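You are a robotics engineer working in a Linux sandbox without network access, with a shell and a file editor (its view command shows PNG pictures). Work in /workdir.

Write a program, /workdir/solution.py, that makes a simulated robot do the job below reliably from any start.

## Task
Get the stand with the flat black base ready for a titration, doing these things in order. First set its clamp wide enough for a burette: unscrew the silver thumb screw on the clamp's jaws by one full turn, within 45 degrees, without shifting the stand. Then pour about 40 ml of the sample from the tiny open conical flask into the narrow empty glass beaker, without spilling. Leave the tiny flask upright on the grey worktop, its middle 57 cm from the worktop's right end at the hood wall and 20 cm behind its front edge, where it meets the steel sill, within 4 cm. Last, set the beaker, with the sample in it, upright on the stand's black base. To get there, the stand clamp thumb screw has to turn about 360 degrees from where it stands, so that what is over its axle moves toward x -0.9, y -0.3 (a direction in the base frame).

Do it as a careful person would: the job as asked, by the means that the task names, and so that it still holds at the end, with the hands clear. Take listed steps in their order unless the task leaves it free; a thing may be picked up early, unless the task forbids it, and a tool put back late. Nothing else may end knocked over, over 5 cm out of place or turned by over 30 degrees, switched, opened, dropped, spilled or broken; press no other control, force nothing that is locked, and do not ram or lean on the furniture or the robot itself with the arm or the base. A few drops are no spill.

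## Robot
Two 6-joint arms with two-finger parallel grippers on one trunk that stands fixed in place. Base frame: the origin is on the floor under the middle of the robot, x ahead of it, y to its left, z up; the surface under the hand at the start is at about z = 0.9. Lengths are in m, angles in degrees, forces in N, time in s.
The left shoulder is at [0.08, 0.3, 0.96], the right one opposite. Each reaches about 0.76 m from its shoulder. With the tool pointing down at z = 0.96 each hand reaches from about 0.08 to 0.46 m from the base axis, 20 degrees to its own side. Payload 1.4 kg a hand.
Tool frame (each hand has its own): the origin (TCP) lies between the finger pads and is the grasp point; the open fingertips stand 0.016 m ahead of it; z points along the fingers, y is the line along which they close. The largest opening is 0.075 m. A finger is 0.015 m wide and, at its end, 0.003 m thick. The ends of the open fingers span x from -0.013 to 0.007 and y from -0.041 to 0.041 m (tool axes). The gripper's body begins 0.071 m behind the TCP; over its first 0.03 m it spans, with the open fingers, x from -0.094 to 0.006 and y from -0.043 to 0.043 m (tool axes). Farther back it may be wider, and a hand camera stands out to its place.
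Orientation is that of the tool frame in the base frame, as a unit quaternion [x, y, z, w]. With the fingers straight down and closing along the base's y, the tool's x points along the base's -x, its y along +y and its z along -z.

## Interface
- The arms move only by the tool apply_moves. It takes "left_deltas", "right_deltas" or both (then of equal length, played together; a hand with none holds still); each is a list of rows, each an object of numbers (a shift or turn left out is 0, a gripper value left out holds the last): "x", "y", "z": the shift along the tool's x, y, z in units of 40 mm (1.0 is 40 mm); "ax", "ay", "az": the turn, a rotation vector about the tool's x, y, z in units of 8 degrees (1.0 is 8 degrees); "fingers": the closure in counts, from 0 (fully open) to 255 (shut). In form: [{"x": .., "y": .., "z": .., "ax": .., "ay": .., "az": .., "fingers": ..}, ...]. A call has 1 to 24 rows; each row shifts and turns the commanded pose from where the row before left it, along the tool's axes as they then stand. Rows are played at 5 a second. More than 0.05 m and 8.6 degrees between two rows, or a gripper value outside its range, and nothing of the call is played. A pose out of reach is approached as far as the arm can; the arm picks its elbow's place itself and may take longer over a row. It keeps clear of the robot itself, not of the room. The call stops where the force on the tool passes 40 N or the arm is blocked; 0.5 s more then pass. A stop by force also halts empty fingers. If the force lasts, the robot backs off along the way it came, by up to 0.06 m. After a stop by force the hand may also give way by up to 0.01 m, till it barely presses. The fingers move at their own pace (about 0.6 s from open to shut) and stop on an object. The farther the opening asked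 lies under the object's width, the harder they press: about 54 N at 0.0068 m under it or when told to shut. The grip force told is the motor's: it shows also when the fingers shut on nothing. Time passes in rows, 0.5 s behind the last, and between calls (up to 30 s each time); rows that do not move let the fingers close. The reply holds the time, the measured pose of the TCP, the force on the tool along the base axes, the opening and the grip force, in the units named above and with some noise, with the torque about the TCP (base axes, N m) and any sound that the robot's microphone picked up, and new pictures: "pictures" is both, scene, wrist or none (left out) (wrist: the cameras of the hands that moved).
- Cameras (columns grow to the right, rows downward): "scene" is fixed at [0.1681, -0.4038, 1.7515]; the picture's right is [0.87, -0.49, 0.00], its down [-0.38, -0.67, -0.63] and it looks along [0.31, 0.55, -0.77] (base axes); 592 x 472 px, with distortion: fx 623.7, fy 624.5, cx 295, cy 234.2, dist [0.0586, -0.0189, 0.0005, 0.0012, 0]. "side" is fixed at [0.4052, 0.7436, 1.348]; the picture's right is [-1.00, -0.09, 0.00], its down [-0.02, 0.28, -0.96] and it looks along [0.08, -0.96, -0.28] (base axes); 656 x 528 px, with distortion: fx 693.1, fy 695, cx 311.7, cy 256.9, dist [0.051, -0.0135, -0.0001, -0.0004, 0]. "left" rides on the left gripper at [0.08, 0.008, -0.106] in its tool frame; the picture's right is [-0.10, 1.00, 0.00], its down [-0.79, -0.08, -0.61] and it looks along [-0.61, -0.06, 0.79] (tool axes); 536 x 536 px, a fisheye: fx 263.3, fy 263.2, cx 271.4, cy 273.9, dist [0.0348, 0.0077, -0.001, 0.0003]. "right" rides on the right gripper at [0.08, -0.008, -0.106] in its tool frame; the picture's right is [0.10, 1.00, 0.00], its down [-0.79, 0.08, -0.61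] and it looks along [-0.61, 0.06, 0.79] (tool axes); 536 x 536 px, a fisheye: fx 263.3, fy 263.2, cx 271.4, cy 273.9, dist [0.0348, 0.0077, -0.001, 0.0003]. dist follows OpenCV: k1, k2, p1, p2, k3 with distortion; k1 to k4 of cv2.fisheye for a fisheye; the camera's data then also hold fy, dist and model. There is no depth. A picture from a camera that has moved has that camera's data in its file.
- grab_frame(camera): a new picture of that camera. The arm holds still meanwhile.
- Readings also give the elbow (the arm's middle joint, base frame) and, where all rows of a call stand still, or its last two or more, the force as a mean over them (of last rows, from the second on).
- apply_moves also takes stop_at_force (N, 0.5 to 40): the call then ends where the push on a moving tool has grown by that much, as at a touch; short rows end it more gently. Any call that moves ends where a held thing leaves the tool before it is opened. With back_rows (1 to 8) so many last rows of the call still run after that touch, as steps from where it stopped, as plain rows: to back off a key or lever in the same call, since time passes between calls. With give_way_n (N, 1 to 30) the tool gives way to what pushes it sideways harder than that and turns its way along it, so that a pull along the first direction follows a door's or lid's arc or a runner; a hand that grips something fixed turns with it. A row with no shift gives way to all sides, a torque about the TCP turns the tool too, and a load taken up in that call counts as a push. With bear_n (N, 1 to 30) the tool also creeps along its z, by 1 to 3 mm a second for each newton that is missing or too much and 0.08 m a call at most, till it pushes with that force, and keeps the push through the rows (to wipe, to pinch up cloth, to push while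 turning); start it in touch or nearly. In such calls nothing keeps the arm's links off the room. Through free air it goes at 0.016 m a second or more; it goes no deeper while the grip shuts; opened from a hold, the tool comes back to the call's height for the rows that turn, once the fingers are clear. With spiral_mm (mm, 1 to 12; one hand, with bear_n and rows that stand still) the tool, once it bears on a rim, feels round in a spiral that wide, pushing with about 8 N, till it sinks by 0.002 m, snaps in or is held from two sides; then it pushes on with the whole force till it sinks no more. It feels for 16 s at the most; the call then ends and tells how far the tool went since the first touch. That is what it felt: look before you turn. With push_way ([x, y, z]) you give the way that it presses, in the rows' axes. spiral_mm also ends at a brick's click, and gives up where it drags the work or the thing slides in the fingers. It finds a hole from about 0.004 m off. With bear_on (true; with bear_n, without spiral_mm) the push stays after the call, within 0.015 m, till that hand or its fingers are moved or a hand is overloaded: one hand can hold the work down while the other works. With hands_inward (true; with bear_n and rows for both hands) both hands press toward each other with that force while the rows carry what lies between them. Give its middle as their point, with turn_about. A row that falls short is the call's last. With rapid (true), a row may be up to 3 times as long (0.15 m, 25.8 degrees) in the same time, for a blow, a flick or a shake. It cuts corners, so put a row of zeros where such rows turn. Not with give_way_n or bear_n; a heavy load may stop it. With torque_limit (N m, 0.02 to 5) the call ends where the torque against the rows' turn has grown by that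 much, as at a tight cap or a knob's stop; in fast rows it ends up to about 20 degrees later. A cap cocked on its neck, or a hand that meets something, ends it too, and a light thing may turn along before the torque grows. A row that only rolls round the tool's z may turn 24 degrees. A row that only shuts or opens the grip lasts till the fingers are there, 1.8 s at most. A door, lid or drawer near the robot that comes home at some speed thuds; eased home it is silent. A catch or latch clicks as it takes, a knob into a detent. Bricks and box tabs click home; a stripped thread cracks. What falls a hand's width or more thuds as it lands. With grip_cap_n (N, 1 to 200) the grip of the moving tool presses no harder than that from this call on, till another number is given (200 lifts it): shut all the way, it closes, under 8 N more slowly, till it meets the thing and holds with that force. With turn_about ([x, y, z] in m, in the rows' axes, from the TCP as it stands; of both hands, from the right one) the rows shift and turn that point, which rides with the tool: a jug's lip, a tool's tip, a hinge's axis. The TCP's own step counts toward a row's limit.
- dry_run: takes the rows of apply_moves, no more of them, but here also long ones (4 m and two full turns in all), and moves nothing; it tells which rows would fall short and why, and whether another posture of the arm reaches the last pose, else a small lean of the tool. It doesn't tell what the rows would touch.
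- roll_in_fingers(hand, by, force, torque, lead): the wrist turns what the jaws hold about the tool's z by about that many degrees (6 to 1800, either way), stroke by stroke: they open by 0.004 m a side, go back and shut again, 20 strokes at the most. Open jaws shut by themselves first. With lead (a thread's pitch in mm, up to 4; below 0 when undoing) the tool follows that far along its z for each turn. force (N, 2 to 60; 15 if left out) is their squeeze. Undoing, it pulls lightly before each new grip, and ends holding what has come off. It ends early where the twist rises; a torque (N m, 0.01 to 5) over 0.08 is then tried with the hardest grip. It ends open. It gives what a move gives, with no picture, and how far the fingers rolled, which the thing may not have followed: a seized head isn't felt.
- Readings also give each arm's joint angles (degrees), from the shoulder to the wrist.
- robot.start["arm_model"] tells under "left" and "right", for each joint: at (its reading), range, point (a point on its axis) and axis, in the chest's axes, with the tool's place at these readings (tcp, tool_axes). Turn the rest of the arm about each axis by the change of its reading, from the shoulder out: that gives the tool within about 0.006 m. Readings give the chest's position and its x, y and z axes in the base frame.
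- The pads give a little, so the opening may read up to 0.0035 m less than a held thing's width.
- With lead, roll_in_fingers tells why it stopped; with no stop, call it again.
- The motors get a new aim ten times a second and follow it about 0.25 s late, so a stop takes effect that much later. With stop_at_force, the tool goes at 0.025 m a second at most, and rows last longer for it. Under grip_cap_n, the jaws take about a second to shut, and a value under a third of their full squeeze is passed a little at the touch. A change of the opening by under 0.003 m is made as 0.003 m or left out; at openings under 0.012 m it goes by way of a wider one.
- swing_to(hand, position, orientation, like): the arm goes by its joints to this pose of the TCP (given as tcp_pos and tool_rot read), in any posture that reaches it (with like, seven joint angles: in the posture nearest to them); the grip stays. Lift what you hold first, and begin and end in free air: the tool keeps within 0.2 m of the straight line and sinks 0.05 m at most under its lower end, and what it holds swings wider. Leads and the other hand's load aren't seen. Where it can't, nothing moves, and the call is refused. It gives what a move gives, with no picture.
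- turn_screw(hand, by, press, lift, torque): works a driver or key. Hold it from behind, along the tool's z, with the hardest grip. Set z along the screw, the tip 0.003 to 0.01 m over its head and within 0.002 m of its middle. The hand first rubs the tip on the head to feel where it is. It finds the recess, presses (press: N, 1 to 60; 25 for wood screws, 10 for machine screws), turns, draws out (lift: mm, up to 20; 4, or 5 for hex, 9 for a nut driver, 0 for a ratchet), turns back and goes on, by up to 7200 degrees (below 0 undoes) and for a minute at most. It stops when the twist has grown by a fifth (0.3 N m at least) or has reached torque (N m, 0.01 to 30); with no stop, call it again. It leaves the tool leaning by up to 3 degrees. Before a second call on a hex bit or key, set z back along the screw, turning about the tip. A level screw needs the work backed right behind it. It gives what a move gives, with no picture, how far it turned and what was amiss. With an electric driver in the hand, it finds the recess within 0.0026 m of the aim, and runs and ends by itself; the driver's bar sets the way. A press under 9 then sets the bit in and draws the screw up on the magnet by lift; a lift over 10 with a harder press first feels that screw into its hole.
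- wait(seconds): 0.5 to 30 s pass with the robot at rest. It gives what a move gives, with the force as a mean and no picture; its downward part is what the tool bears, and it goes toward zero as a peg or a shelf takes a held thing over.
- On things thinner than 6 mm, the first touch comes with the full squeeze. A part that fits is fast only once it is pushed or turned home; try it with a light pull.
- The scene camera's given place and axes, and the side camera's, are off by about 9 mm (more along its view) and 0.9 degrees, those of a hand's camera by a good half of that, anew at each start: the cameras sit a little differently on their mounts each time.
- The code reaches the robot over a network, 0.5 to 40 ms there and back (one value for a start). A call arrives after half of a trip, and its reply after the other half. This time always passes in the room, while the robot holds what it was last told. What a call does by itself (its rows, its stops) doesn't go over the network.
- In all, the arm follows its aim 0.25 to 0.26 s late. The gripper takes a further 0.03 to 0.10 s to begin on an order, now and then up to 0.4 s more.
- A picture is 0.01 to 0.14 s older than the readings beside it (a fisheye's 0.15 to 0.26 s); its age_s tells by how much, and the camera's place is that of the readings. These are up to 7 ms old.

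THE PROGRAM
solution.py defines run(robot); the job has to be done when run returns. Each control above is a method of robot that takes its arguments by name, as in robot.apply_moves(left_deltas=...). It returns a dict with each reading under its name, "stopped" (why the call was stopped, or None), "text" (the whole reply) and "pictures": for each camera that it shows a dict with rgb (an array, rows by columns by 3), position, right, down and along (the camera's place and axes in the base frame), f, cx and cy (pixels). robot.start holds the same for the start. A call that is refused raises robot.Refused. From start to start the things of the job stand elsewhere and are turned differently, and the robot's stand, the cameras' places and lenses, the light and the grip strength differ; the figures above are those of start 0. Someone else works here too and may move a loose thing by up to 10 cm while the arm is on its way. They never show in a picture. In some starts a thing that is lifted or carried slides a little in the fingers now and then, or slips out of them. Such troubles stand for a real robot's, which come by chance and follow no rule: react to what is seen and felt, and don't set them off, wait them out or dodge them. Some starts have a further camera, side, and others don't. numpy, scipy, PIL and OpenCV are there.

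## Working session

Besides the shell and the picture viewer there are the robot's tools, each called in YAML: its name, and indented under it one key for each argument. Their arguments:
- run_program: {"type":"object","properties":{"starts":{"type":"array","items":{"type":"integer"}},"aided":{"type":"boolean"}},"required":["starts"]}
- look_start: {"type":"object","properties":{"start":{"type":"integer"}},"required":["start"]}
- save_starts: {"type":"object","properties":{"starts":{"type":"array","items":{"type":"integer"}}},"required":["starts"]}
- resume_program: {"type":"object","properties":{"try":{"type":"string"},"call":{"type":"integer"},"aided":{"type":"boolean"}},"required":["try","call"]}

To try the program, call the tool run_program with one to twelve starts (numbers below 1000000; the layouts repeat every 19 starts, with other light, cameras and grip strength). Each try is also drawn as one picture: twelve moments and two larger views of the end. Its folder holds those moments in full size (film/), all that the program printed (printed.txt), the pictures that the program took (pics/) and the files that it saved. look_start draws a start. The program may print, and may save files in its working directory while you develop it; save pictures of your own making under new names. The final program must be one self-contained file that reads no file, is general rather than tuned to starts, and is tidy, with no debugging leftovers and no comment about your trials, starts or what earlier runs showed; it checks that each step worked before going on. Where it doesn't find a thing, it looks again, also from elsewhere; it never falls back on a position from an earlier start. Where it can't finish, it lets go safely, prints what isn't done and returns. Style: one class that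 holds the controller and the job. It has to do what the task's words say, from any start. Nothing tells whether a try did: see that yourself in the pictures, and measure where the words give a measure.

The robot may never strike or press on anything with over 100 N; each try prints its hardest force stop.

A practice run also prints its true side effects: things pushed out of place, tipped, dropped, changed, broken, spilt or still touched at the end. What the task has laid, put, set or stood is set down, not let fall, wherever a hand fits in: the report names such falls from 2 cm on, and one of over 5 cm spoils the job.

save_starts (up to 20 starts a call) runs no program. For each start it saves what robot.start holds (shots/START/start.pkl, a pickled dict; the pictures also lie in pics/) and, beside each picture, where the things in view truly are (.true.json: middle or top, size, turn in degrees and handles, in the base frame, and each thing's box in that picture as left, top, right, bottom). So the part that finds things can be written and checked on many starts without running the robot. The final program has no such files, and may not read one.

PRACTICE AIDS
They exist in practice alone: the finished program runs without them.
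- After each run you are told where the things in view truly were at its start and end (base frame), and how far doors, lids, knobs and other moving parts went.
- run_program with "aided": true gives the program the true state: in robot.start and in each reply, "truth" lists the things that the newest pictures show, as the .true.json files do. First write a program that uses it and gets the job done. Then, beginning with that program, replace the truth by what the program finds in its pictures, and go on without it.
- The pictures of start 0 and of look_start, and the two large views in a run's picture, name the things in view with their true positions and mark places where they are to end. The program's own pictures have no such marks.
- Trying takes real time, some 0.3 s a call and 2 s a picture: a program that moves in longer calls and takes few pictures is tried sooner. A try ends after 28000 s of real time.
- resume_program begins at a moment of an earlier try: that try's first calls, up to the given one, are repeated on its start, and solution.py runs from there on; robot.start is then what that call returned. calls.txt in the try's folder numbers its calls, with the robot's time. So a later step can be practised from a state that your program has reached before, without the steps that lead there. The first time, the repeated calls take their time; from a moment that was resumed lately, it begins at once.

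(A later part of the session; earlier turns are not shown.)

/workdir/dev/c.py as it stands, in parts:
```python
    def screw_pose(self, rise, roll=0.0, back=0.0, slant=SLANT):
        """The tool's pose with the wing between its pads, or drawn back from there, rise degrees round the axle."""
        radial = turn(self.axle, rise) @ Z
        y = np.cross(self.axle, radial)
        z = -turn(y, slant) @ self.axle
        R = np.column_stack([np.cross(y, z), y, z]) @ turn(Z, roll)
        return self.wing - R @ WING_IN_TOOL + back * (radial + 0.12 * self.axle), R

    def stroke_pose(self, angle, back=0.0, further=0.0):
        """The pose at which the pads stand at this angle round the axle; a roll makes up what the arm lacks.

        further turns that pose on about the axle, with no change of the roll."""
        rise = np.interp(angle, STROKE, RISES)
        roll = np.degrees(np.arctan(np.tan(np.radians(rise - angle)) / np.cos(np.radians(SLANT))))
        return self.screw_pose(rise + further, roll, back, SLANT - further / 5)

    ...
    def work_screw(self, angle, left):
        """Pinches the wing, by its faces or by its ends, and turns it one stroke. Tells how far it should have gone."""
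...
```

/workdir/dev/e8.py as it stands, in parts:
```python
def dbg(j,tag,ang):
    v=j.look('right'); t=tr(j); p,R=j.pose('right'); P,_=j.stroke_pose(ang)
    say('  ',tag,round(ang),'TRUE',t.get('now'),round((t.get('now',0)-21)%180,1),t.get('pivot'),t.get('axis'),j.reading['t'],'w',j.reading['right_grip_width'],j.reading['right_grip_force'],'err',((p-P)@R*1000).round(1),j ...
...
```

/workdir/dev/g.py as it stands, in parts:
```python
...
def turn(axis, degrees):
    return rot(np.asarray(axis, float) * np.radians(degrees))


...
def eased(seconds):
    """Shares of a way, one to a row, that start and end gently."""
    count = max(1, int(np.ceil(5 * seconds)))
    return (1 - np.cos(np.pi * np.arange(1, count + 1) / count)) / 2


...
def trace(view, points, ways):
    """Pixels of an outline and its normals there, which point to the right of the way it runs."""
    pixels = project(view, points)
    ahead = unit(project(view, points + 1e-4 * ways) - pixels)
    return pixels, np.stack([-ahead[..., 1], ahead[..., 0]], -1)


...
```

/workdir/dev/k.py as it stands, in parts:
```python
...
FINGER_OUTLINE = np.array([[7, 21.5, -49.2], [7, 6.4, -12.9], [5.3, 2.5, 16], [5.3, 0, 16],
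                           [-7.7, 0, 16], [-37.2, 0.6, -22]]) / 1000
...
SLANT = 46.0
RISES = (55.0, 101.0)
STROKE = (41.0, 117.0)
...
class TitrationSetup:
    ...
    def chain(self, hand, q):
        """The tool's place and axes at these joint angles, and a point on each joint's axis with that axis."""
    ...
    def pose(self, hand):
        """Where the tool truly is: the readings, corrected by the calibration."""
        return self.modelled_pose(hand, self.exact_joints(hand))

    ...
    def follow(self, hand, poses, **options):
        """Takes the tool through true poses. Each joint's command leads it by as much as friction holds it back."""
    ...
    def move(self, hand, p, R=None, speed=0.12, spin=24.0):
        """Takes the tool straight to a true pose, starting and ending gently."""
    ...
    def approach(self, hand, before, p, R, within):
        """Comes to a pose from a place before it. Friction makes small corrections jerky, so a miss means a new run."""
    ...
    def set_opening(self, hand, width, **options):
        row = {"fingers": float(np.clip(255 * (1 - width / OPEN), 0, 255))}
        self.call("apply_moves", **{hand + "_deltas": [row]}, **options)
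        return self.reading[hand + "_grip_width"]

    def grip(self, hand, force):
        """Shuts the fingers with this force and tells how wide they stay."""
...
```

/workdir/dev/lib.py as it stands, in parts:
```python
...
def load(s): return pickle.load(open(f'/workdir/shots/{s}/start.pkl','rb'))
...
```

```bash
cd /workdir/dev; cat s.py c.py sv.py e8.py harness.py build.sh
```

```text
    # ---- The stand and the worktop

    def top_view(self, views, xs, ys, height):
        """The colours of a level plane, as the median over the views."""
        points, layers = grid(xs, ys, [height]).reshape(len(xs), len(ys), 3), []
        for view in views:
            pixels = project(view, points)
            unknown = 0 * sample(view.grey, pixels, np.nan)
            layers.append(np.stack([sample(np.float32(band), pixels) + unknown for band in np.moveaxis(view.rgb, 2, 0)], -1))
        return np.ma.median(np.ma.masked_invalid(layers), 0).filled(np.nan)

    @staticmethod
    def base_outline(place, eye):
        """The outline of the stand's base from the eye; place is the middle of its top and its yaw."""
        axes, points, ways = rot(place[3] * Z), [], []
        for outward, way, reach in ((X, Y, 0.036), (Y, -X, 0.07), (-X, -Y, 0.036), (-Y, X, 0.07)):
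            top, foot = (place[:3] + axes @ (outward * size * [1, 1, 0] - size * Z) for size in (BASE_TOP, BASE_FOOT))
            side_shows = (eye - top) @ np.cross(axes @ way, top - foot) > 0
            points.append((foot if side_shows else top) + np.outer(np.linspace(-reach, reach, 16), axes @ way))
            ways.append(np.tile(axes @ way, (16, 1)))
        return np.vstack(points), np.vstack(ways)

    def fit_base(self, views, place, reaches=(8, 5, 3, 2)):
        """Refines the base's place by its edges. Also tells which share of them was found."""
        start, slack = place, np.array([0.02, 0.02, 0.01, 0.1])
        for reach in reaches:
            found = []
            for view in views:
                points, ways = self.base_outline(place, view.p)
                pixels, normals = trace(view, points, ways)
                edges, heights = snap_to_edges(view.grey, pixels, normals, reach)
                local = (points - place[:3]) @ rot(place[3] * Z)
                found.append((view, local, edges, normals, np.minimum(heights / 20, 1), np.isfinite(sample(view.grey, pixels, np.nan))))

            def misses(guess):
                return np.concatenate([(guess - start) / slack] + [
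                    ((project(view, guess[:3] + local @ rot(-guess[3] * Z)) - edges) * normals).sum(1) * weights
                    for view, local, edges, normals, weights, _ in found])

            place = optimize.least_squares(misses, place, loss="cauchy", x_scale=slack).x
        return place, sum(each[4].sum() for each in found) / max(sum(each[5].sum() for each in found), 30)

    def find_base(self, views):
        """Looks for a black plate of the base's size on the worktop."""
        xs, ys = np.arange(0.25, 0.9, 0.004), np.arange(-0.6, 0.5, 0.004)
        shade = np.log(np.nan_to_num(self.top_view(views, xs, ys, WORKTOP + 0.01).max(2), nan=80) + 10).astype(np.float32)
        cells, best = grid(span(0.14, 0.004), span(0.14, 0.004), [0]), (-np.inf, None)
        for yaw in np.radians(span(45, 3)):
            beyond = (np.abs(cells @ rot(yaw * Z)) - BASE_FOOT)[:, :2].max(1).reshape(71, 71)
            inside, around = beyond < -0.004, (beyond > 0.004) & (beyond < 0.02)
            contrast = cv2.filter2D(shade, -1, around / around.sum() - inside / inside.sum())
            i, j = np.unravel_index(contrast.argmax(), contrast.shape)
            best = max(best, (contrast[i, j], [xs[i], ys[j], WORKTOP + BASE_HEIGHT, yaw]))
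        place, share = self.fit_base(views, np.array(best[1]))
        say('base',best[0],place,share)
        return place if best[0] > 0.4 and share > 0.4 else None

    def find_worktop_corner(self, views):
        """Where the worktop's front edge at the sill meets its right end at the wall, or None."""
        x, y, height = self.base[0], self.base[1], self.base[2] - BASE_HEIGHT
        xs, ys = np.arange(x - 0.3, x - BASE_FOOT[0], 0.002), np.arange(y - 0.3, y + 0.25, 0.004)
        colours = self.top_view(views, xs, ys, height) + 10
        blueness = np.ma.median(np.ma.masked_invalid(np.log(colours[..., 2] / colours[..., 0])), 1).filled(0)
        rise = ndimage.gaussian_filter1d(blueness, 1.5, order=1)
        fronts = np.flatnonzero((rise > 0.005) & (rise == ndimage.maximum_filter1d(rise, 9)))
        if len(fronts) == 0:
            return None
        front = xs[fronts[-1]]
        xs, ys = np.arange(front + 0.01, front + 0.4, 0.004), np.arange(y - 0.8, y - 0.1, 0.002)
        shades = [np.log(sample(view.grey, project(view, grid(xs, ys, [height])), np.nan) + 10).reshape(len(xs), -1) for view in views]
        steps = np.ma.median(np.ma.masked_invalid(-np.gradient(shades, axis=2)), 0).filled(0)
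        steps = ndimage.gaussian_filter(steps, 1.0)
        ridges = np.clip((steps - ndimage.median_filter(steps, (1, 21))) / 0.008, 0, 1)
        lines = ndimage.maximum_filter1d(ridges, 3, axis=1).mean(0)
        walls = np.flatnonzero((lines > 0.45) & (lines == ndimage.maximum_filter1d(lines, 15)))
        say('corner',front-x,rise[fronts],[(round(ys[k]-y,3),round(lines[k],2)) for k in np.flatnonzero((lines>0.2)&(lines == ndimage.maximum_filter1d(lines, 15)))[:5]])
        return np.array([front, ys[walls[0]], height]) if len(walls) else None

    # ---- The thumb screw

    def wing_outline(self, angle, eye):
        """The outline of the screw's wing from the eye, about its middle; at angle zero it stands upright."""
        axes, points, ways = turn(self.axle, angle) @ np.column_stack([Z, self.axle, np.cross(Z, self.axle)]), [], []
        for along, count in enumerate((10, 5, 1)):
            i, j = (along + 1) % 3, (along + 2) % 3
            for signs in grid([1, -1], [1, -1]):
                faces = axes[:, [i, j]] * signs
                if ((eye - self.wing) @ faces).prod() < 0:
                    offsets = 0.9 * WING[along] * ((2 * np.arange(count) + 1) / count - 1)
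                    points.append(faces @ WING[[i, j]] + np.outer(offsets, axes[:, along]))
                    ways.append(np.tile(axes[:, along], (count, 1)))
        return np.vstack(points), np.vstack(ways)

    @staticmethod
    def edge_likeness(view, pixels, normals):
        """Between 0 and 1: how clearly the picture has an edge at each pixel, square to its normal."""
        across = step_across(view.grey, pixels, normals)
        along = step_across(view.grey, pixels, normals[..., ::-1] * [1, -1])
        return across ** 2 / (across ** 2 + 3 * along ** 2 + 15 ** 2)

    def wing_scores(self, view, angles, reach):
        """How well the wing fits the picture, by angle and by its shift in half pixels (columns, rows)."""
        offsets = span(reach, 0.5)
        shifts, scores = grid(offsets, offsets)[:, None], []
        for angle in angles:
            points, ways = self.wing_outline(angle, view.p)
            pixels, normals = trace(view, self.wing + points, ways)
            scores.append(self.edge_likeness(view, pixels + shifts, normals).mean(1))
        return np.reshape(scores, (len(angles), len(offsets), len(offsets)))

    def locate_wing(self, views, reach=0.012):
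        """Searches round the expected place for the wing's middle and angle. Tells how well it fits."""
        angles, shifts = np.arange(0, 180, 5), grid(*[span(reach, 0.0005)] * 3)
        total = -0.03 * (shifts ** 2).sum(1) / reach ** 2
        for view in views:
            moved = project(view, self.wing + shifts) - project(view, self.wing)
            pixels = np.ceil(np.abs(moved).max())
            scores = ndimage.grey_dilation(self.wing_scores(view, angles, pixels), structure=SLACK)
            total = total + scores[:, *np.int32(np.round(2 * (moved + pixels))).T] / len(views)
        angle, shift = np.unravel_index(total.argmax(), total.shape)
        far = np.linalg.norm(shifts - shifts[shift], axis=1) > 0.004
        say('wing',total.max(),total[:,far].max(),shifts[shift],angles[angle])
        self.wing = self.wing + shifts[shift]
        return angles[angle], total.max()

    def screw_pose(self, rise, roll=0.0, back=0.0, slant=SLANT):
        """The tool's pose with the wing between its pads, or drawn back from there, rise degrees round the axle."""
        radial = turn(self.axle, rise) @ Z
        y = np.cross(self.axle, radial)
        z = -turn(y, slant) @ self.axle
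        R = np.column_stack([np.cross(y, z), y, z]) @ turn(Z, roll)
        return self.wing - R @ WING_IN_TOOL + back * (radial + 0.12 * self.axle), R

    def stroke_pose(self, angle, back=0.0, further=0.0):
        """The pose at which the pads stand at this angle round the axle; a roll makes up what the arm lacks.

        further turns that pose on about the axle, with no change of the roll."""
        rise = np.interp(angle, STROKE, RISES)
        roll = np.degrees(np.arctan(np.tan(np.radians(rise - angle)) / np.cos(np.radians(SLANT))))
        return self.screw_pose(rise + further, roll, back, SLANT - further / 5)

    def view_from(self, hand, poses):
        views = []
        for p, R in poses:
            self.move(hand, p, R)
            views.append(self.look(hand))
        return views

    def view_screw(self, back):
        return self.view_from("right", [self.stroke_pose(angle, back) for angle in np.linspace(*STROKE[::-1], 3)])

    def work_screw(self, angle, left):
        """Pinches the wing, by its faces or by its ends, and turns it one stroke. Tells how far it should have gone."""
        ahead = (angle - STROKE[0]) % 180
        start = STROKE[0] + (ahead if ahead < 62 else ahead - 90 if 90 < ahead < 140 else 0)
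        self.approach("right", self.stroke_pose(start, 0.025)[0], *self.stroke_pose(start), within=0.003)
        dbg(self, 'ready', start)
        snap = (start - angle + 90) % 180 - 90
        width, gone = self.grip("right", 20.0), 0.0
        dbg(self, 'pinched', start)
        if width > 0.001:
            askew = 62 <= ahead < 82  # ends that are held askew slip off under a roll
            sweep = np.clip(left - snap * (width < 0.01), 1, 93 - ahead if askew else STROKE[1] - start)
            sweeps = sweep * eased(1.5 + sweep / 20)
            poses = [self.stroke_pose(start, further=each) if askew else self.stroke_pose(start + each) for each in sweeps]
            offset = (self.pose("right")[0] - poses[0][0]) @ poses[0][1]
            self.follow("right", [(p + R @ offset, R) for p, R in poses])
            gone = sweeps[np.argmax([np.trace(R.T @ self.pose("right")[1]) for _, R in poses])]
            width = self.reading["right_grip_width"]
        dbg(self, 'turned', start + gone)
        self.set_opening("right", 0.029)
        self.move("right", self.pose("right")[0] + self.stroke_pose(start + gone, 0.025)[0] - self.stroke_pose(start + gone)[0], speed=0.035)
        return gone + snap * (0.001 < width < 0.01)

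    def survey_screw(self):
        self.move("right", *self.screw_pose(60, 0.0, 0.14, 80))
        self.set_opening("right", OPEN)
        views = self.view_from("right", [self.screw_pose(rise, 0.0, 0.075, 80) for rise in (54, 76, 98)]) + self.view_screw(0.04)
        self.calibrate(views)
        self.set_opening("right", 0.029)
        return self.locate_wing(views, 0.008)

    def unscrew_clamp(self):
        self.axle = rot(self.base[3] * Z) @ np.cross(Z, SCREW_TOP_MOVES)
        self.wing = self.base[:3] + rot(self.base[3] * Z) @ WING_OVER_BASE
        angle, score = self.survey_screw()
        goal = angle + 360
        for _ in range(14):
            if goal - angle < 15:
                break
            gone = self.work_screw(angle, goal - angle)
            seen, score = self.locate_wing(self.view_screw(0.025), 0.003)
            off = (seen - angle - gone + 90) % 180 - 90
            if gone == 0 or score < 0.4 or abs(off) > 25:
                seen, score = self.survey_screw()
                off = (seen - angle - gone + 90) % 180 - 90
            angle += gone + off
            say('ANGLE', gone, off, 'turned', angle - goal + 360, tr(self).get('now'))
        self.move("right", *self.screw_pose(60, 0.0, 0.14, 80))
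SURVEY=[((0.33,0.27,1.12),(0,55,0)),((0.38,0.20,1.20),(-15,25,35)),((0.40,0.12,1.16),(-30,35,70)),((0.36,0.06,1.12),(-45,45,0)),((0.42,0.10,1.10),(-25,60,-20)),((0.40,0.05,1.20),(-15,35,-60)),((0.36,0.12,1.24),(-35,10,-20)),((0.30,0.20,1.18),(-35,45,0))]
def survey(j):
    V=[]
    for h in HANDS:
        p,R=j.pose(h); j.move(h,np.array([min(p[0],0.33),p[1],1.08]),aim(0,65))
    for h,s in(('left',1),('right',-1)):
        for p,a in SURVEY:
            j.move(h,np.array(p)*[1,s,1],aim(a[0]*s,a[1],a[2]*s)); V.append(j.look(h))
        j.move(h,np.array([0.27,0.3*s,1.12]),aim(0,55))
    j.calibrate(V)

def tr(j,name='stand clamp thumb screw'):
    for t in j.reading.get('truth') or []:
        if t['name']==name: return t
    return {}

def dbg(j,tag,ang):
    v=j.look('right'); t=tr(j); p,R=j.pose('right'); P,_=j.stroke_pose(ang)
    say('  ',tag,round(ang),'TRUE',t.get('now'),round((t.get('now',0)-21)%180,1),t.get('pivot'),t.get('axis'),j.reading['t'],'w',j.reading['right_grip_width'],j.reading['right_grip_force'],'err',((p-P)@R*1000).round(1),j.reading['right_contact_force'])
def run(robot):
    r=Rec(robot); j=TitrationSetup(r); survey(j)
    j.base=j.find_base(j.views)
    j.unscrew_clamp()
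    j.move('right',np.array([0.27,-0.3,1.12]),aim(0,55))


import pickle as _pk, time as _tm
np.set_printoptions(precision=4,suppress=True,linewidth=200)
class Rec:
    def __init__(s,robot):
        s.r=robot; s.start=robot.start; s.Refused=robot.Refused; s.f=open('log.pkl','wb'); _pk.dump(robot.start,s.f); s.n=0
    def __getattr__(s,name):
        def f(**kw):
            r=getattr(s.r,name)(**kw); s.n+=1; _pk.dump((name,kw,r),s.f); s.f.flush(); return r
        return f
_dbg=[None]
def say(*a):
    if _dbg[0] is None: _dbg[0]=open('dbg.txt','w')
    print(*a,file=_dbg[0],flush=True)
#!/bin/bash
cd /workdir/dev; cat "$@" > ../solution.py; python3 -m py_compile ../solution.py
```

```bash
cd /workdir; ls runs; cat runs/010_start4/dbg.txt | cut -c1-220 | head -90; cat dev/ld.py dev/rp.py dev/dry.py dev/t13.py
```

```text
002_start0
003_start0
003_start13
003_start7
003_start9
004_start0
005_start0
005_start1
005_start13
005_start9
006_start0
007_start0
008_start0
008_start4
008_start5
008_start6
009_start4
009_start6
010_start4
010_start5
base 1.1896151 [ 0.5257 -0.1736  0.9127 -0.0212] 0.9045704704018968
wing 0.6304376137256622 0.5978737112879753 [-0.001  -0.0005  0.0005] 155
      miss [-0.2  1.2  0.3] [0. 0. 0.]
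   ready 65 TRUE 0.0 159.0 [0.553, -0.18, 1.11] [0.32, -0.95, 0.0] 106.8 w 0.0287 0.0 err [ 0.9  0.2 -0.9] [-4.2, 0.1, -1.6]
   pinched 65 TRUE -0.0 159.0 [0.553, -0.18, 1.11] [0.32, -0.95, 0.0] 109.0 w 0.0192 19.1 err [ 2.8 -1.  -0.1] [-1.0, -1.2, -0.6]
   turned 117 TRUE 40.9 19.9 [0.553, -0.18, 1.11] [0.32, -0.95, 0.0] 113.6 w 0.0 0.9 err [10.  -7.2 -4.4] [0.8, -2.0, 0.9]
wing 0.6609889088074367 0.4953608868519465 [0.    0.    0.001] 25
ANGLE 52.0 -2.0 turned 50.0 40.9
      miss [-0.4 -0.6 -1.1] [-0.1  0.7  0.2]
   ready 41 TRUE 40.9 19.9 [0.553, -0.18, 1.11] [0.32, -0.95, 0.0] 125.4 w 0.029 0.2 err [-0.9 -1.   0.2] [-4.8, 0.8, -1.9]
   pinched 41 TRUE 61.1 40.1 [0.553, -0.18, 1.11] [0.32, -0.95, 0.0] 128.9 w 0.0049 20.4 err [ 1.2 -0.6  0.7] [-4.9, -0.3, -0.9]
   turned 116 TRUE 133.2 112.2 [0.553, -0.18, 1.11] [0.32, -0.95, 0.0] 135.6 w 0.0049 22.0 err [ 2.4  0.4 -0. ] [0.6, -0.6, 1.9]
wing 0.7128360561529795 0.567592427333196 [0.0005 0.     0.    ] 115
ANGLE 90.9757050820333 -0.9757050820333006 turned 140.0 133.2
      miss [0.8 0.1 1.8] [-0.4  0.4 -0.5]
   ready 41 TRUE 133.2 112.2 [0.553, -0.18, 1.11] [0.32, -0.95, 0.0] 147.3 w 0.029 0.1 err [0.8 1.7 0.4] [-1.1, -1.1, 1.4]
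   pinched 41 TRUE 133.2 112.2 [0.553, -0.18, 1.11] [0.32, -0.95, 0.0] 149.7 w 0.0203 17.2 err [2.1 0.  1.5] [-1.9, 1.1, 0.2]
   turned 60 TRUE 80.7 59.7 [0.553, -0.18, 1.11] [0.32, -0.95, 0.0] 152.7 w 0.0046 23.2 err [2.3 0.7 1.2] [-2.2, -1.0, 0.8]
wing 0.660181999206543 0.5273528029521306 [0. 0. 0.] 65
ANGLE -55.0 5.0 turned 90.0 80.7
      miss [ 0.2  0.5 -1.1] [0.1 0.4 0.6]
   ready 65 TRUE 80.7 59.7 [0.553, -0.18, 1.11] [0.32, -0.95, 0.0] 168.1 w 0.0287 0.0 err [-0.3 -0.9 -0.8] [-4.3, 0.2, -1.9]
   pinched 65 TRUE 85.0 64.0 [0.553, -0.18, 1.11] [0.32, -0.95, 0.0] 171.5 w 0.0035 21.9 err [ 1.6 -0.2  0.4] [0.3, -1.3, 1.6]
   turned 116 TRUE 133.1 112.1 [0.553, -0.18, 1.11] [0.32, -0.95, 0.0] 176.5 w 0.0049 21.0 err [ 2.4  0.6 -0.3] [-1.4, -0.7, 2.8]
wing 0.7237081974744797 0.5492746696869533 [0. 0. 0.] 115
ANGLE 50.84489295043966 -0.8448929504396574 turned 140.0 133.2
      miss [-0.5 -0.8 -1.2] [ 0.2  0.7 -0.1]
   ready 41 TRUE 133.2 112.2 [0.553, -0.18, 1.11] [0.32, -0.95, 0.0] 188.1 w 0.029 0.0 err [-0.9 -1.1  0.3] [-5.5, 1.1, -3.0]
   pinched 41 TRUE 132.9 111.9 [0.553, -0.18, 1.11] [0.32, -0.95, 0.0] 190.2 w 0.0206 19.1 err [-0.4 -0.3  0.2] [-6.2, 0.8, -0.9]
   turned 60 TRUE 79.6 58.6 [0.553, -0.18, 1.11] [0.32, -0.95, 0.0] 193.6 w 0.0049 18.5 err [2.2 0.8 0. ] [6.0, -1.8, 0.9]
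wing 0.6285152427355448 0.5193332733710607 [0.0005 0.     0.    ] 60
ANGLE -55.0 0.0 turned 85.0 79.6
      miss [ 1.2 -0.3 -0.7] [-0.   0.2 -0.8]
   ready 60 TRUE 79.6 58.6 [0.553, -0.18, 1.11] [0.32, -0.95, 0.0] 209.7 w 0.029 0.2 err [-1.3 -0.  -0.4] [-3.8, 0.4, -1.6]
   pinched 60 TRUE 80.7 59.7 [0.554, -0.18, 1.11] [0.33, -0.95, 0.0] 213.1 w 0.0035 21.1 err [ 1.  -0.1  0.1] [-4.7, 1.1, -0.7]
   turned 116 TRUE 133.5 112.5 [0.554, -0.18, 1.11] [0.33, -0.95, 0.0] 218.3 w 0.0049 23.0 err [ 1.8  0.3 -0.4] [-2.6, -0.7, 2.3]
wing 0.6913939714431763 0.5763650765021642 [0. 0. 0.] 115
ANGLE 55.84554974801318 -0.8455497480131839 turned 140.0 133.5
      miss [-0.5 -0.1 -0.1] [ 0.7  0.1 -1.2]
   ready 41 TRUE 133.5 112.5 [0.554, -0.18, 1.11] [0.33, -0.95, 0.0] 230.0 w 0.029 0.1 err [ 0.1 -0.4  0.2] [-4.8, 0.3, -2.9]
   pinched 41 TRUE 133.0 112.0 [0.554, -0.18, 1.11] [0.33, -0.95, 0.0] 232.2 w 0.0206 18.2 err [ 1.1 -0.4  1.4] [0.4, -1.5, 1.2]
   turned 60 TRUE 135.6 114.6 [0.554, -0.18, 1.11] [0.33, -0.95, 0.0] 235.5 w 0.0182 20.0 err [3.9 0.5 1.3] [6.5, -0.9, 2.1]
wing 0.6970904312531153 0.5789611192544302 [-0.0005  0.      0.    ] 115
ANGLE 18.723947265547494 -18.72394726554751 turned 140.0 136.4
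      miss [ 0.5 -0.5  0.1] [ 0.4  0.  -1.3]
   ready 41 TRUE 136.4 115.4 [0.554, -0.18, 1.11] [0.33, -0.95, 0.0] 250.2 w 0.029 0.1 err [-0.5  0.4  0.3] [0.3, -2.0, 0.9]
   pinched 41 TRUE 136.3 115.3 [0.554, -0.18, 1.11] [0.33, -0.95, 0.0] 252.4 w 0.0206 18.5 err [ 1.7 -0.5  1.8] [-2.0, 0.2, -0.3]
   turned 60 TRUE 148.5 127.5 [0.554, -0.18, 1.11] [0.33, -0.95, 0.0] 256.0 w 0.0199 18.8 err [2.6 0.7 2.2] [7.1, -2.3, 2.2]
wing 0.6348124726613362 0.5489570758740108 [ 0.0005  0.     -0.0005] 130
ANGLE 19.0 -4.0 turned 155.0 150.8
      miss [0.2 0.6 1.5] [ 0.7 -0.3 -1.3]
   ready 41 TRUE 150.8 129.8 [0.554, -0.18, 1.11] [0.33, -0.95, 0.0] 271.3 w 0.029 0.0 err [1.2 1.1 0.1] [-2.1, -1.2, 0.3]
   pinched 41 TRUE 150.8 129.8 [0.554, -0.18, 1.11] [0.33, -0.95, 0.0] 273.6 w 0.0203 17.6 err [ 3.2 -0.6  1.7] [-3.4, 0.4, -0.1]
   turned 117 TRUE 224.8 23.8 [0.554, -0.18, 1.11] [0.33, -0.94, 0.0] 281.2 w 0.0 0.0 err [12.4 -9.9 -3.7] [-0.4, -1.0, -1.4]
wing 0.6478114277124405 0.5191014190514882 [0. 0. 0.] 25
ANGLE 76.0 -1.0 turned 230.0 224.1
      miss [ 0.9 -1.1  7.5] [ 0.8  0.1 -0.3]
      miss [-1.7 -1.   0.5] [ 1.3 -0.6  4.2]
   ready 41 TRUE 224.1 23.1 [0.554, -0.18, 1.11] [0.33, -0.94, 0.0] 295.5 w 0.029 0.1 err [ 0.7 -1.1  1.6] [-0.3, -0.4, 2.1]
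   pinched 41 TRUE 239.2 38.2 [0.554, -0.181, 1.11] [0.33, -0.95, 0.0] 298.9 w 0.0056 20.6 err [ 2.5 -0.4  2.5] [1.2, -1.5, 1.5]
   turned 116 TRUE 314.7 113.7 [0.554, -0.181, 1.11] [0.33, -0.95, 0.0] 305.7 w 0.0046 22.4 err [4.  0.  2.1] [0.4, -0.2, 1.7]
wing 0.702613903482755 0.5680041613181432 [0.     0.0005 0.0005] 115
ANGLE 90.9757050820333 -0.9757050820333006 turned 320.0 314.7
      miss [-1.7 -0.3  1.2] [ 0.3 -1.1  4.5]
   ready 41 TRUE 314.7 113.7 [0.554, -0.181, 1.11] [0.33, -0.95, 0.0] 317.4 w 0.0287 0.2 err [ 1.5 -0.6  1.3] [0.5, -0.7, 2.2]
   pinched 41 TRUE 314.8 113.8 [0.554, -0.181, 1.11] [0.33, -0.95, 0.0] 319.8 w 0.0206 17.8 err [ 2.1 -0.2  1.9] [-1.8, 0.4, 0.0]
   turned 60 TRUE 322.3 121.3 [0.554, -0.181, 1.11] [0.33, -0.95, 0.0] 323.1 w 0.0196 16.2 err [3.8 1.  2.9] [2.0, -1.8, 2.7]
wing 0.6844478100538254 0.5069335331519444 [0. 0. 0.] 130
ANGLE 18.723947265547494 -3.7239472655475083 turned 335.0 330.4
      miss [ 0.3 -1.1 -5.3] [-0.8 -1.3  5. ]
      miss [ 0.9 -0.4  5.1] [-0.6 -2.   1.8]
      miss [-0.1  0.1 -1.7] [-0.1 -2.2  4.9]
   ready 41 TRUE 333.2 132.2 [0.554, -0.181, 1.11] [0.32, -0.95, 0.0] 343.0 w 0.0294 0.1 err [-1.  -1.1 -0.8] [-1.9, 0.9, 0.1]
   pinched 41 TRUE 333.1 132.1 [0.554, -0.181, 1.11] [0.32, -0.95, 0.0] 345.2 w 0.021 17.2 err [-0.1 -0.  -0.1] [-6.4, 0.4, 0.1]
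   turned 66 TRUE 354.1 153.1 [0.554, -0.181, 1.11] [0.32, -0.95, 0.0] 348.7 w 0.0192 18.8 err [ 0.5 -0.4 -0.5] [2.9, -2.2, 1.6]
wing 0.642302363316218 0.45483485897382103 [0.0005 0.     0.    ] 155
ANGLE 24.686598902272795 0.31340109772719416 turned 360.0 355.1
# replay a run through the present solution.py, with hooks
import sys,time,os,pickle; sys.path.insert(0,'/workdir')
from solution import *
import solution as S, rp
from vw import tile
S.say=print
def loadrun(run,groups=(16,6),fresh=False):
    """calibrated job; groups = numbers of consecutive hand views that go into calibrate (None entries skip one)"""
    r=rp.Replay(run); j=TitrationSetup(r); cache=rp.rundir(run)+'/calib%s.pkl'%'_'.join(map(str,groups))
    def nxt():
        while r.n<len(r.L) and not(r.L[r.n][0]=='grab_frame' and r.L[r.n][1]['camera'] in HANDS): j.reading.update(r.L[r.n][2]); r.n+=1
        return r.L[r.n][1]['camera'] if r.n<len(r.L) else None
    def look():
        h=nxt()
        if h is None: return None
        v=j.look(h); v.call=r.n; v.tool=j.pose(h); v.truth={t['name']:t for t in j.reading.get('truth') or []}; v.t=j.reading['t']; return v
    if os.path.exists(cache) and not fresh:
        j.views=[look() for k in range(sum(groups))]
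        A,P=pickle.load(open(cache,'rb')); j.calibrated=True
        for h in HANDS: j.arms[h].errors,j.arms[h].mount=A[h]
        for v,(p,R) in zip(j.views,P): v.p,v.R=p,R; j.blank_hand(v)
    else:
        for n in groups: j.calibrate([look() for k in range(n)])
        pickle.dump(({h:(a.errors,a.mount) for h,a in j.arms.items()},[(v.p,v.R) for v in j.views]),open(cache,'wb'))
    later=[]
    while (v:=look()): later.append(v)
    j.truth={t['name']:t for t in r.start.get('truth') or []}
    return j,later
def crop(v,P,scale,size=(310,300),pts=None,gain=1,label='',up=True):
    c=project(v,P); u=project(v,np.asarray(P)+0.001*Z)-c; ang=np.degrees(np.arctan2(u[0],-u[1])) if up else 0
    M=cv2.getRotationMatrix2D(tuple(map(float,c)),ang,scale); M[:,2]+=np.array(size)/2-c
    im=cv2.warpAffine(np.ascontiguousarray(v.rgb[...,::-1]),M,size,flags=cv2.INTER_CUBIC); im=(255*(im/255)**(1/gain)).astype(np.uint8)
    for k,Q in enumerate([] if pts is None else pts if isinstance(pts,list) else [pts]):
        for u in project(v,Q).reshape(-1,2): cv2.circle(im,tuple(np.round(M@[*u,1]).astype(int)),1,[(0,0,255),(0,255,0),(255,0,255)][k%3],-1)
    cv2.putText(im,label,(3,14),0,0.45,(0,255,255),1)
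    return im
def fingers(v):
    c=along_line(FINGER_OUTLINE+v.opening/2*Y,0.002)[0]; c=np.vstack([c,c*[1,-1,1]]); return v.tool[0]+c@v.tool[1].T
import pickle,glob,sys,os,numpy as np
def rundir(run): return sorted(glob.glob(f'/workdir/runs/{run}*'))[0] if not os.path.isdir(f'/workdir/runs/{run}') else f'/workdir/runs/{run}'
def readlog(run):
    f=open(rundir(run)+'/log.pkl','rb'); start=pickle.load(f); L=[]
    while True:
        try: L.append(pickle.load(f))
        except EOFError: return start,L
class End(BaseException): pass
class Replay:
    class Refused(Exception): pass
    def __init__(s,run): s.start,s.L=readlog(run); s.n=0
    def __getattr__(s,name):
        if name.startswith('__'): raise AttributeError(name)
        def f(**kw):
            if s.n>=len(s.L) or s.L[s.n][0]!=name: raise End(f'call {s.n} {name}')
            s.n+=1; return s.L[s.n-1][2]
        return f
# kinematic dry run helpers
import sys; sys.path.insert(0,'/workdir')
from solution import *
import solution as S, pickle
S.say=lambda *a:None
OFF=((0,0),(0,-.05),(0,-.1),(.05,-.05),(.05,0),(.05,.05))
class Fake:
    Refused=Exception
    def __init__(s,i): s.start=pickle.load(open(f'/workdir/shots/{i}/start.pkl','rb'))
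def fake(i=0,verbose=False):
    j=TitrationSetup(Fake(i)); j.trail=[]
    def play(hand,poses,**o):
        q=j.joints(hand)
        for p,R in poses: q=j.solve_joints(hand,p,R,q); j.trail.append((hand,q))
        j.arms[hand].command=(p,R); j.reading[hand+'_tcp_pos']=p; j.reading[hand+'_tool_rot']=Rotation.from_matrix(R).as_quat(); j.reading[hand+'_joint angles']=np.insert(np.degrees(q),2,0)
        if verbose: print(hand,len(poses),p.round(3),np.degrees(q).round())
        return True
    j.play=play; j.look=lambda h:None; j.calibrate=lambda v:None; j.set_opening=lambda *a,**k:0.03; j.grip=lambda *a:0.017
    return j
from dry import *
S.dbg=lambda *a:None
for d in OFF:
    j=fake(); survey(j); j.base=np.array([0.524+d[0],-0.064+d[1],0.919,0])
    j.locate_wing=lambda *a:(0,1)
    try: j.unscrew_clamp(); j.move('right',np.array([0.27,-0.3,1.12]),aim(0,55))
    except Trouble as e: print(e)
    Q=np.degrees([q for h,q in j.trail if h=='right']); print(d,Q.min(0).round(),Q.max(0).round())
```

View /workdir/start0/pics/000_scene.png

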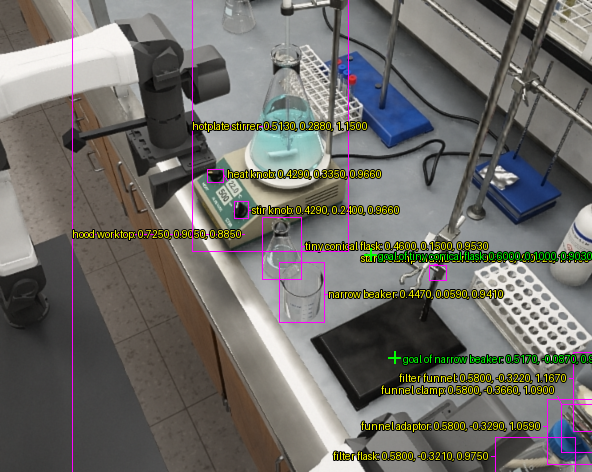

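View /workdir/start0/pics/000_side.png

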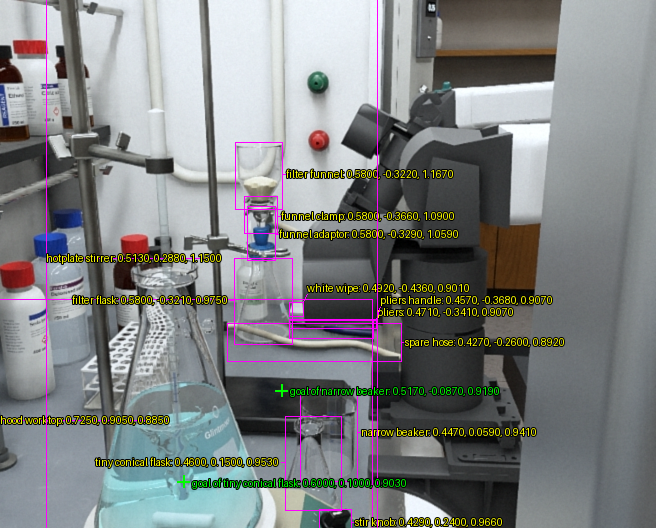

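```bash
cd /workdir/dev; cp c.py old/c_v2.py; python3 - <<'E'
s=open('c.py').read()
a=s.index("    def stroke_pose"); b=s.index("    def view_from")
s=s[:a]+'''    def stroke_pose(self, angle, back=0.0):
        """The pose at which the pads stand at this angle round the axle; a roll makes up what the arm lacks."""
        rise = np.interp(angle, STROKE, RISES)
        roll = np.degrees(np.arctan(np.tan(np.radians(rise - angle)) / np.cos(np.radians(SLANT))))
        return self.screw_pose(rise, roll, back)

'''+s[b:]
a=s.index("    def work_screw"); b=s.index("    def survey_screw")
s=s[:a]+'''    def pinch_wing(self, angle, left):
        """Pinches the wing, by its faces or by its ends, and turns it one stroke. Tells how far it should have gone."""
        start = angle % 180 if STROKE[0] < angle % 180 < STROKE[1] else STROKE[0]
        self.set_opening("right", 0.029)
        self.approach("right", self.stroke_pose(start, 0.025)[0], *self.stroke_pose(start), within=0.003)
        dbg(self, 'ready', start)
        snap = (start - angle + 90) % 180 - 90
        width, gone = self.grip("right", 10.0), 0.0
        dbg(self, 'pinched', start)
        if width > 0.001:
            sweep = min(left - snap, STROKE[1] - start) if width < 0.01 else min(left, 48)
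            sweeps = max(sweep, 1) * eased(1.5 + sweep / 20)
            self.follow("right", [self.stroke_pose(start + each) for each in sweeps])
            gone = sweeps[np.argmax([np.trace(self.stroke_pose(start + each)[1].T @ self.pose("right")[1]) for each in sweeps])]
            width = self.reading["right_grip_width"]
        dbg(self, 'turned', start + gone)
        self.set_opening("right", 0.029)
        self.move("right", *self.stroke_pose(start + gone, 0.025), speed=0.035)
        return gone + snap * (0.001 < width < 0.01)

    def flick_wing(self, angle, left):
        """Brushes the wing's near end on with the tip of one closing finger. Tells how far it should have gone."""
        gain = min(left, RISES[1] + 60 - angle % 180)
        radial, R = turn(self.axle, RISES[1]) @ Z, self.screw_pose(RISES[1])[1]
        corner = self.wing + 0.01 * np.cos(np.radians(angle % 180 + gain - RISES[1])) * radial - 0.001 * self.axle
        p = corner + R @ (0.012 * Y - FINGER_OUTLINE[4])
        self.set_opening("right", 0.036)
        self.approach("right", p + 0.025 * radial, p, R, within=0.0025)
        dbg(self, 'flick', angle, (self.pose("right")[0] - p) @ np.column_stack([radial, self.axle, R[:, 1]]))
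        self.grip("right", 10.0)
        dbg(self, 'flicked', angle, (self.pose("right")[0] - p) @ np.column_stack([radial, self.axle, R[:, 1]]))
        self.move("right", p + 0.035 * radial, R, speed=0.035)
        self.set_opening("right", 0.029)
        return gain

'''+s[b:]
s=s.replace("if goal - angle < 15:","if goal - angle < 20:").replace("gone = self.work_screw(angle, goal - angle)",
"""work = self.flick_wing if 55 <= (angle - STROKE[0]) % 180 < 100 else self.pinch_wing
            gone = work(angle, goal - angle)""")
open('c.py','w').write(s)
s=open('e8.py').read()
s=s.replace("def dbg(j,tag,ang):","def dbg(j,tag,ang,err=None):").replace("((p-P)@R*1000).round(1)","(((p-P)@R if err is None else err)*1000).round(1)")
s=s.replace("t.get('pivot'),t.get('axis'),","t.get('pivot'),")
open('e8.py','w').write(s)
s=open('t13.py').read()
s=s.replace("j.locate_wing=lambda *a:(0,1)","import itertools; seq=itertools.chain([159,25,113,160,25,113],itertools.repeat(160)); j.locate_wing=lambda *a:(next(seq),1); W=itertools.cycle([0.019,0.004]); j.grip=lambda *a:next(W)")
open('t13.py','w').write(s)
E
export OMP_NUM_THREADS=1; ./build.sh g.py k.py s.py c.py harness.py sv.py e8.py; python3 t13.py; python3 -c "
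import pickle,numpy as np
s=pickle.load(open('/workdir/shots/0/start.pkl','rb'))
print(s['arm_model']['right']['range'],s['arm_model']['left']['range'])"
```

```text
(0, 0) [  -0.  -27.   56.  -72.   36. -110.] [ 38.  24. 143.  77. 109.  74.]
(0, -0.05) [  -0.  -27.   56.  -75.   28. -107.] [ 38.  23. 147.  77. 109.  74.]
(0, -0.1) [  -8.  -27.   56.  -83.   20. -107.] [ 38.  26. 149.  77. 109.  74.]
(0.05, -0.05) [  -0.  -27.   43.  -71.   28. -107.] [ 38.  39. 136.  77. 109.  74.]
(0.05, 0) [  -0.  -27.   45.  -68.   35. -110.] [ 38.  38. 133.  77. 109.  74.]
(0.05, 0.05) [  -0.  -27.   41.  -66.   41. -112.] [ 38.  41. 128.  77. 109.  74.]
[[-148.0, 173.0], [-88.0, 118.0], [0.0, 0.0], [2.0, 175.0], [-88.0, 88.0], [2.0, 178.0], [-118.0, 118.0]] [[-148.0, 173.0], [-88.0, 118.0], [0.0, 0.0], [2.0, 175.0], [-88.0, 88.0], [2.0, 178.0], [-118.0, 118.0]]
```

run_program:
  starts: [5,4]
  aided: true

```text
start 5: the program crashed; ended at 197 s after 111 calls; force stops 0; side effects: retort stand is still touched; stand screw is still touched; picture: runs/011_start5/film.png
truly, at the start (base frame, m): stand clamp thumb screw middle [0.607, -0.042, 1.11], turned to 0.0 degrees (shut 0.0, open 720.0); tiny conical flask middle [0.51, 0.2, 0.953], turned -90.0 degrees; narrow beaker middle [0.498, 0.118, 0.941], turned 173.0 degrees; hood worktop middle [0.775, 0.955, 0.885], turned -90.0 degrees; retort stand base top [0.567, -0.037, 0.919], turned -90.0 degrees; stir knob middle [0.479, 0.29, 0.966], turned to 90.0 degrees (shut 0.0, open 270.0); pump plug middle [0.341, -0.455, 0.985], turned -117.0 degrees; spare hose middle [0.477, -0.21, 0.892]; pliers handle middle [0.507, -0.318, 0.907], turned to -0.0 degrees (shut 0.0, open 24.0); heat knob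 middle [0.479, 0.385, 0.966], turned to 0.0 degrees (shut 0.0, open 270.0); pliers middle [0.521, -0.291, 0.907], turned 173.0 degrees; white wipe middle [0.542, -0.386, 0.901], its own corners [[0.486, -0.359, 0.901], [0.489, -0.359, 0.902], [0.598, -0.362, 0.902], [0.595, -0.362, 0.901]], 55% lying open; hotplate stirrer middle [0.563, 0.338, 1.15], turned -90.0 degrees; cold water valve middle [0.33, -0.451, 1.135], turned to 180.0 degrees (shut 0.0, open 180.0); vacuum hose middle [0.366, -0.531, 0.706]; filter flask middle [0.63, -0.271, 0.975], turned -90.0 degrees
truly, at the end (base frame, m): stand clamp thumb screw middle [0.585, -0.065, 1.11], turned to 122.5 degrees (shut 0.0, open 720.0); tiny conical flask middle [0.51, 0.2, 0.953], turned -90.0 degrees; narrow beaker middle [0.498, 0.118, 0.941], turned 173.0 degrees; hood worktop middle [0.775, 0.955, 0.885], turned -90.0 degrees; retort stand base top [0.547, -0.054, 0.919], turned -99.0 degrees; stand clamp jaw middle [0.559, -0.043, 1.109], turned to 0.1 degrees (shut 0.0, open 55.0); retort stand middle [0.562, -0.034, 1.21], turned -99.0 degrees; funnel adaptor middle [0.63, -0.279, 1.059], turned -90.0 degrees; filter funnel middle [0.63, -0.272, 1.167], turned -62.0 degrees; funnel clamp middle [0.63, -0.316, 1.09], turned -90.0 degrees; filter flask middle [0.63, -0.271, 0.975], turned -90.0 degrees; stir knob middle [0.479, 0.29, 0.966], turned to 90.0 degrees (shut 0.0, open 270.0); spare hose middle [0.477, -0.21, 0.892]; heat knob middle [0.479, 0.385, 0.966], turned to 0.0 degrees (shut 0.0, open 270.0); empty rack middle [0.783, -0.083, 0.928], turned -93.0 degrees; pliers middle [0.521, -0.291, 0.907], turned 173.0 degrees
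truly, parts that move: stand clamp thumb screw turns from 0 (shut) to 720 (open) degrees: 0 at the start, 0 to 132.9 on the way, 122.5 at the end; stir knob turns from 0 (shut) to 270 (open) degrees: 90 at the start, 90 to 90 on the way, 90 at the end; pliers handle turns from 0 (shut) to 24 (open) degrees: -0 at the start, -0 to -0 on the way, -0 at the end; heat knob turns from 0 (shut) to 270 (open) degrees: 0 at the start, 0 to 0 on the way, 0 at the end; cold water valve turns from 0 (shut) to 180 (open) degrees: 180 at the start, 180 to 180 on the way, 180 at the end; air valve turns from 0 (shut) to 180 (open) degrees: -0 at the start, -0 to -0 on the way, -0 at the end; nitrogen valve turns from 0 (shut) to 180 (open) degrees: -0 at the start, -0 to -0 on the way, -0 at the end; stand clamp jaw turns from 0 (shut) to 55 (open) degrees: 0.1 at the start, 0.1 to 0.1 on the way, 0.1 at the end
Traceback (most recent call last):
  File "solution.py", line 695, in run
    j.unscrew_clamp()
    ~~~~~~~~~~~~~~~^^
  File "solution.py", line 649, in unscrew_clamp
    gone = work(angle, goal - angle)
  File "solution.py", line 628, in flick_wing
    self.move("right", p + 0.035 * radial, R, speed=0.035)
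    ~~~~~~~~~^^^^^^^^^^^^^^^^^^^^^^^^^^^^^^^^^^^^^^^^^^^^^
  File "solution.py", line 281, in move
    raise Trouble(f"the {hand} arm was stopped on its way")
<run_path>.Trouble: the right arm was stopped on its way

start 4: the program crashed; ended at 140 s after 81 calls; force stops 0; side effects: none; picture: runs/011_start4/film.png
truly, at the start (base frame, m): stand clamp thumb screw middle [0.557, -0.192, 1.11], turned to 0.0 degrees (shut 0.0, open 720.0); tiny conical flask middle [0.481, 0.051, 0.953], turned -65.0 degrees; narrow beaker middle [0.474, -0.044, 0.941], turned -76.0 degrees; hood worktop middle [0.725, 0.805, 0.885], turned -90.0 degrees; retort stand base top [0.517, -0.187, 0.919], turned -90.0 degrees; heat knob middle [0.429, 0.235, 0.966], turned to 0.0 degrees (shut 0.0, open 270.0); pump plug middle [0.291, -0.605, 0.985], turned -117.0 degrees; cold water valve middle [0.28, -0.601, 1.135], turned to 180.0 degrees (shut 0.0, open 180.0); stir knob middle [0.429, 0.14, 0.966], turned to 90.0 degrees (shut 0.0, open 270.0); air valve middle [0.28, -0.601, 1.209], turned to -0.0 degrees (shut 0.0, open 180.0); pliers handle middle [0.457, -0.468, 0.907], turned to -0.0 degrees (shut 0.0, open 24.0); spare hose middle [0.427, -0.36, 0.892]; hotplate stirrer middle [0.513, 0.188, 1.15], turned -90.0 degrees; pliers middle [0.471, -0.441, 0.907], turned 173.0 degrees; large flask middle [0.548, 0.19, 1.101], turned -104.0 degrees; nitrogen valve middle [0.28, -0.601, 1.279], turned to -0.0 degrees (shut 0.0, open 180.0)
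truly, at the end (base frame, m): stand clamp thumb screw middle [0.546, -0.202, 1.11], turned to 124.0 degrees (shut 0.0, open 720.0); tiny conical flask middle [0.481, 0.051, 0.953], turned -65.0 degrees; narrow beaker middle [0.474, -0.044, 0.941], turned -76.0 degrees; hood worktop middle [0.725, 0.805, 0.885], turned -90.0 degrees; retort stand base top [0.506, -0.194, 0.919], turned -94.0 degrees; stand clamp jaw middle [0.517, -0.182, 1.109], turned to 0.1 degrees (shut 0.0, open 55.0); retort stand middle [0.52, -0.173, 1.21], turned -94.0 degrees; funnel adaptor middle [0.58, -0.429, 1.059], turned -90.0 degrees; filter cake middle [0.58, -0.422, 1.146], turned -47.0 degrees; filter funnel middle [0.58, -0.422, 1.167], turned -62.0 degrees; heat knob middle [0.429, 0.235, 0.966], turned to 0.0 degrees (shut 0.0, open 270.0); funnel clamp middle [0.58, -0.466, 1.09], turned -90.0 degrees; filter flask middle [0.58, -0.421, 0.975], turned -90.0 degrees; spare hose middle [0.427, -0.36, 0.892]; empty rack middle [0.733, -0.233, 0.928], turned -93.0 degrees; stir knob middle [0.429, 0.14, 0.966], turned to 90.0 degrees (shut 0.0, open 270.0)
truly, parts that move: stand clamp thumb screw turns from 0 (shut) to 720 (open) degrees: 0 at the start, 0 to 133.4 on the way, 124 at the end; heat knob turns from 0 (shut) to 270 (open) degrees: 0 at the start, 0 to 0 on the way, 0 at the end; cold water valve turns from 0 (shut) to 180 (open) degrees: 180 at the start, 180 to 180 on the way, 180 at the end; stir knob turns from 0 (shut) to 270 (open) degrees: 90 at the start, 90 to 90 on the way, 90 at the end; air valve turns from 0 (shut) to 180 (open) degrees: -0 at the start, -0 to -0 on the way, -0 at the end; pliers handle turns from 0 (shut) to 24 (open) degrees: -0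 at the start, -0 to -0 on the way, -0 at the end; nitrogen valve turns from 0 (shut) to 180 (open) degrees: -0 at the start, -0 to -0 on the way, -0 at the end; hotplate power switch turns from -11 (shut) to 11 (open) degrees: 11 at the start, 11 to 11 on the way, 11 at the end
Traceback (most recent call last):
  File "solution.py", line 695, in run
    j.unscrew_clamp()
    ~~~~~~~~~~~~~~~^^
  File "solution.py", line 649, in unscrew_clamp
    gone = work(angle, goal - angle)
  File "solution.py", line 628, in flick_wing
    self.move("right", p + 0.035 * radial, R, speed=0.035)
    ~~~~~~~~~^^^^^^^^^^^^^^^^^^^^^^^^^^^^^^^^^^^^^^^^^^^^^
  File "solution.py", line 281, in move
    raise Trouble(f"the {hand} arm was stopped on its way")
<run_path>.Trouble: the right arm was stopped on its way
```

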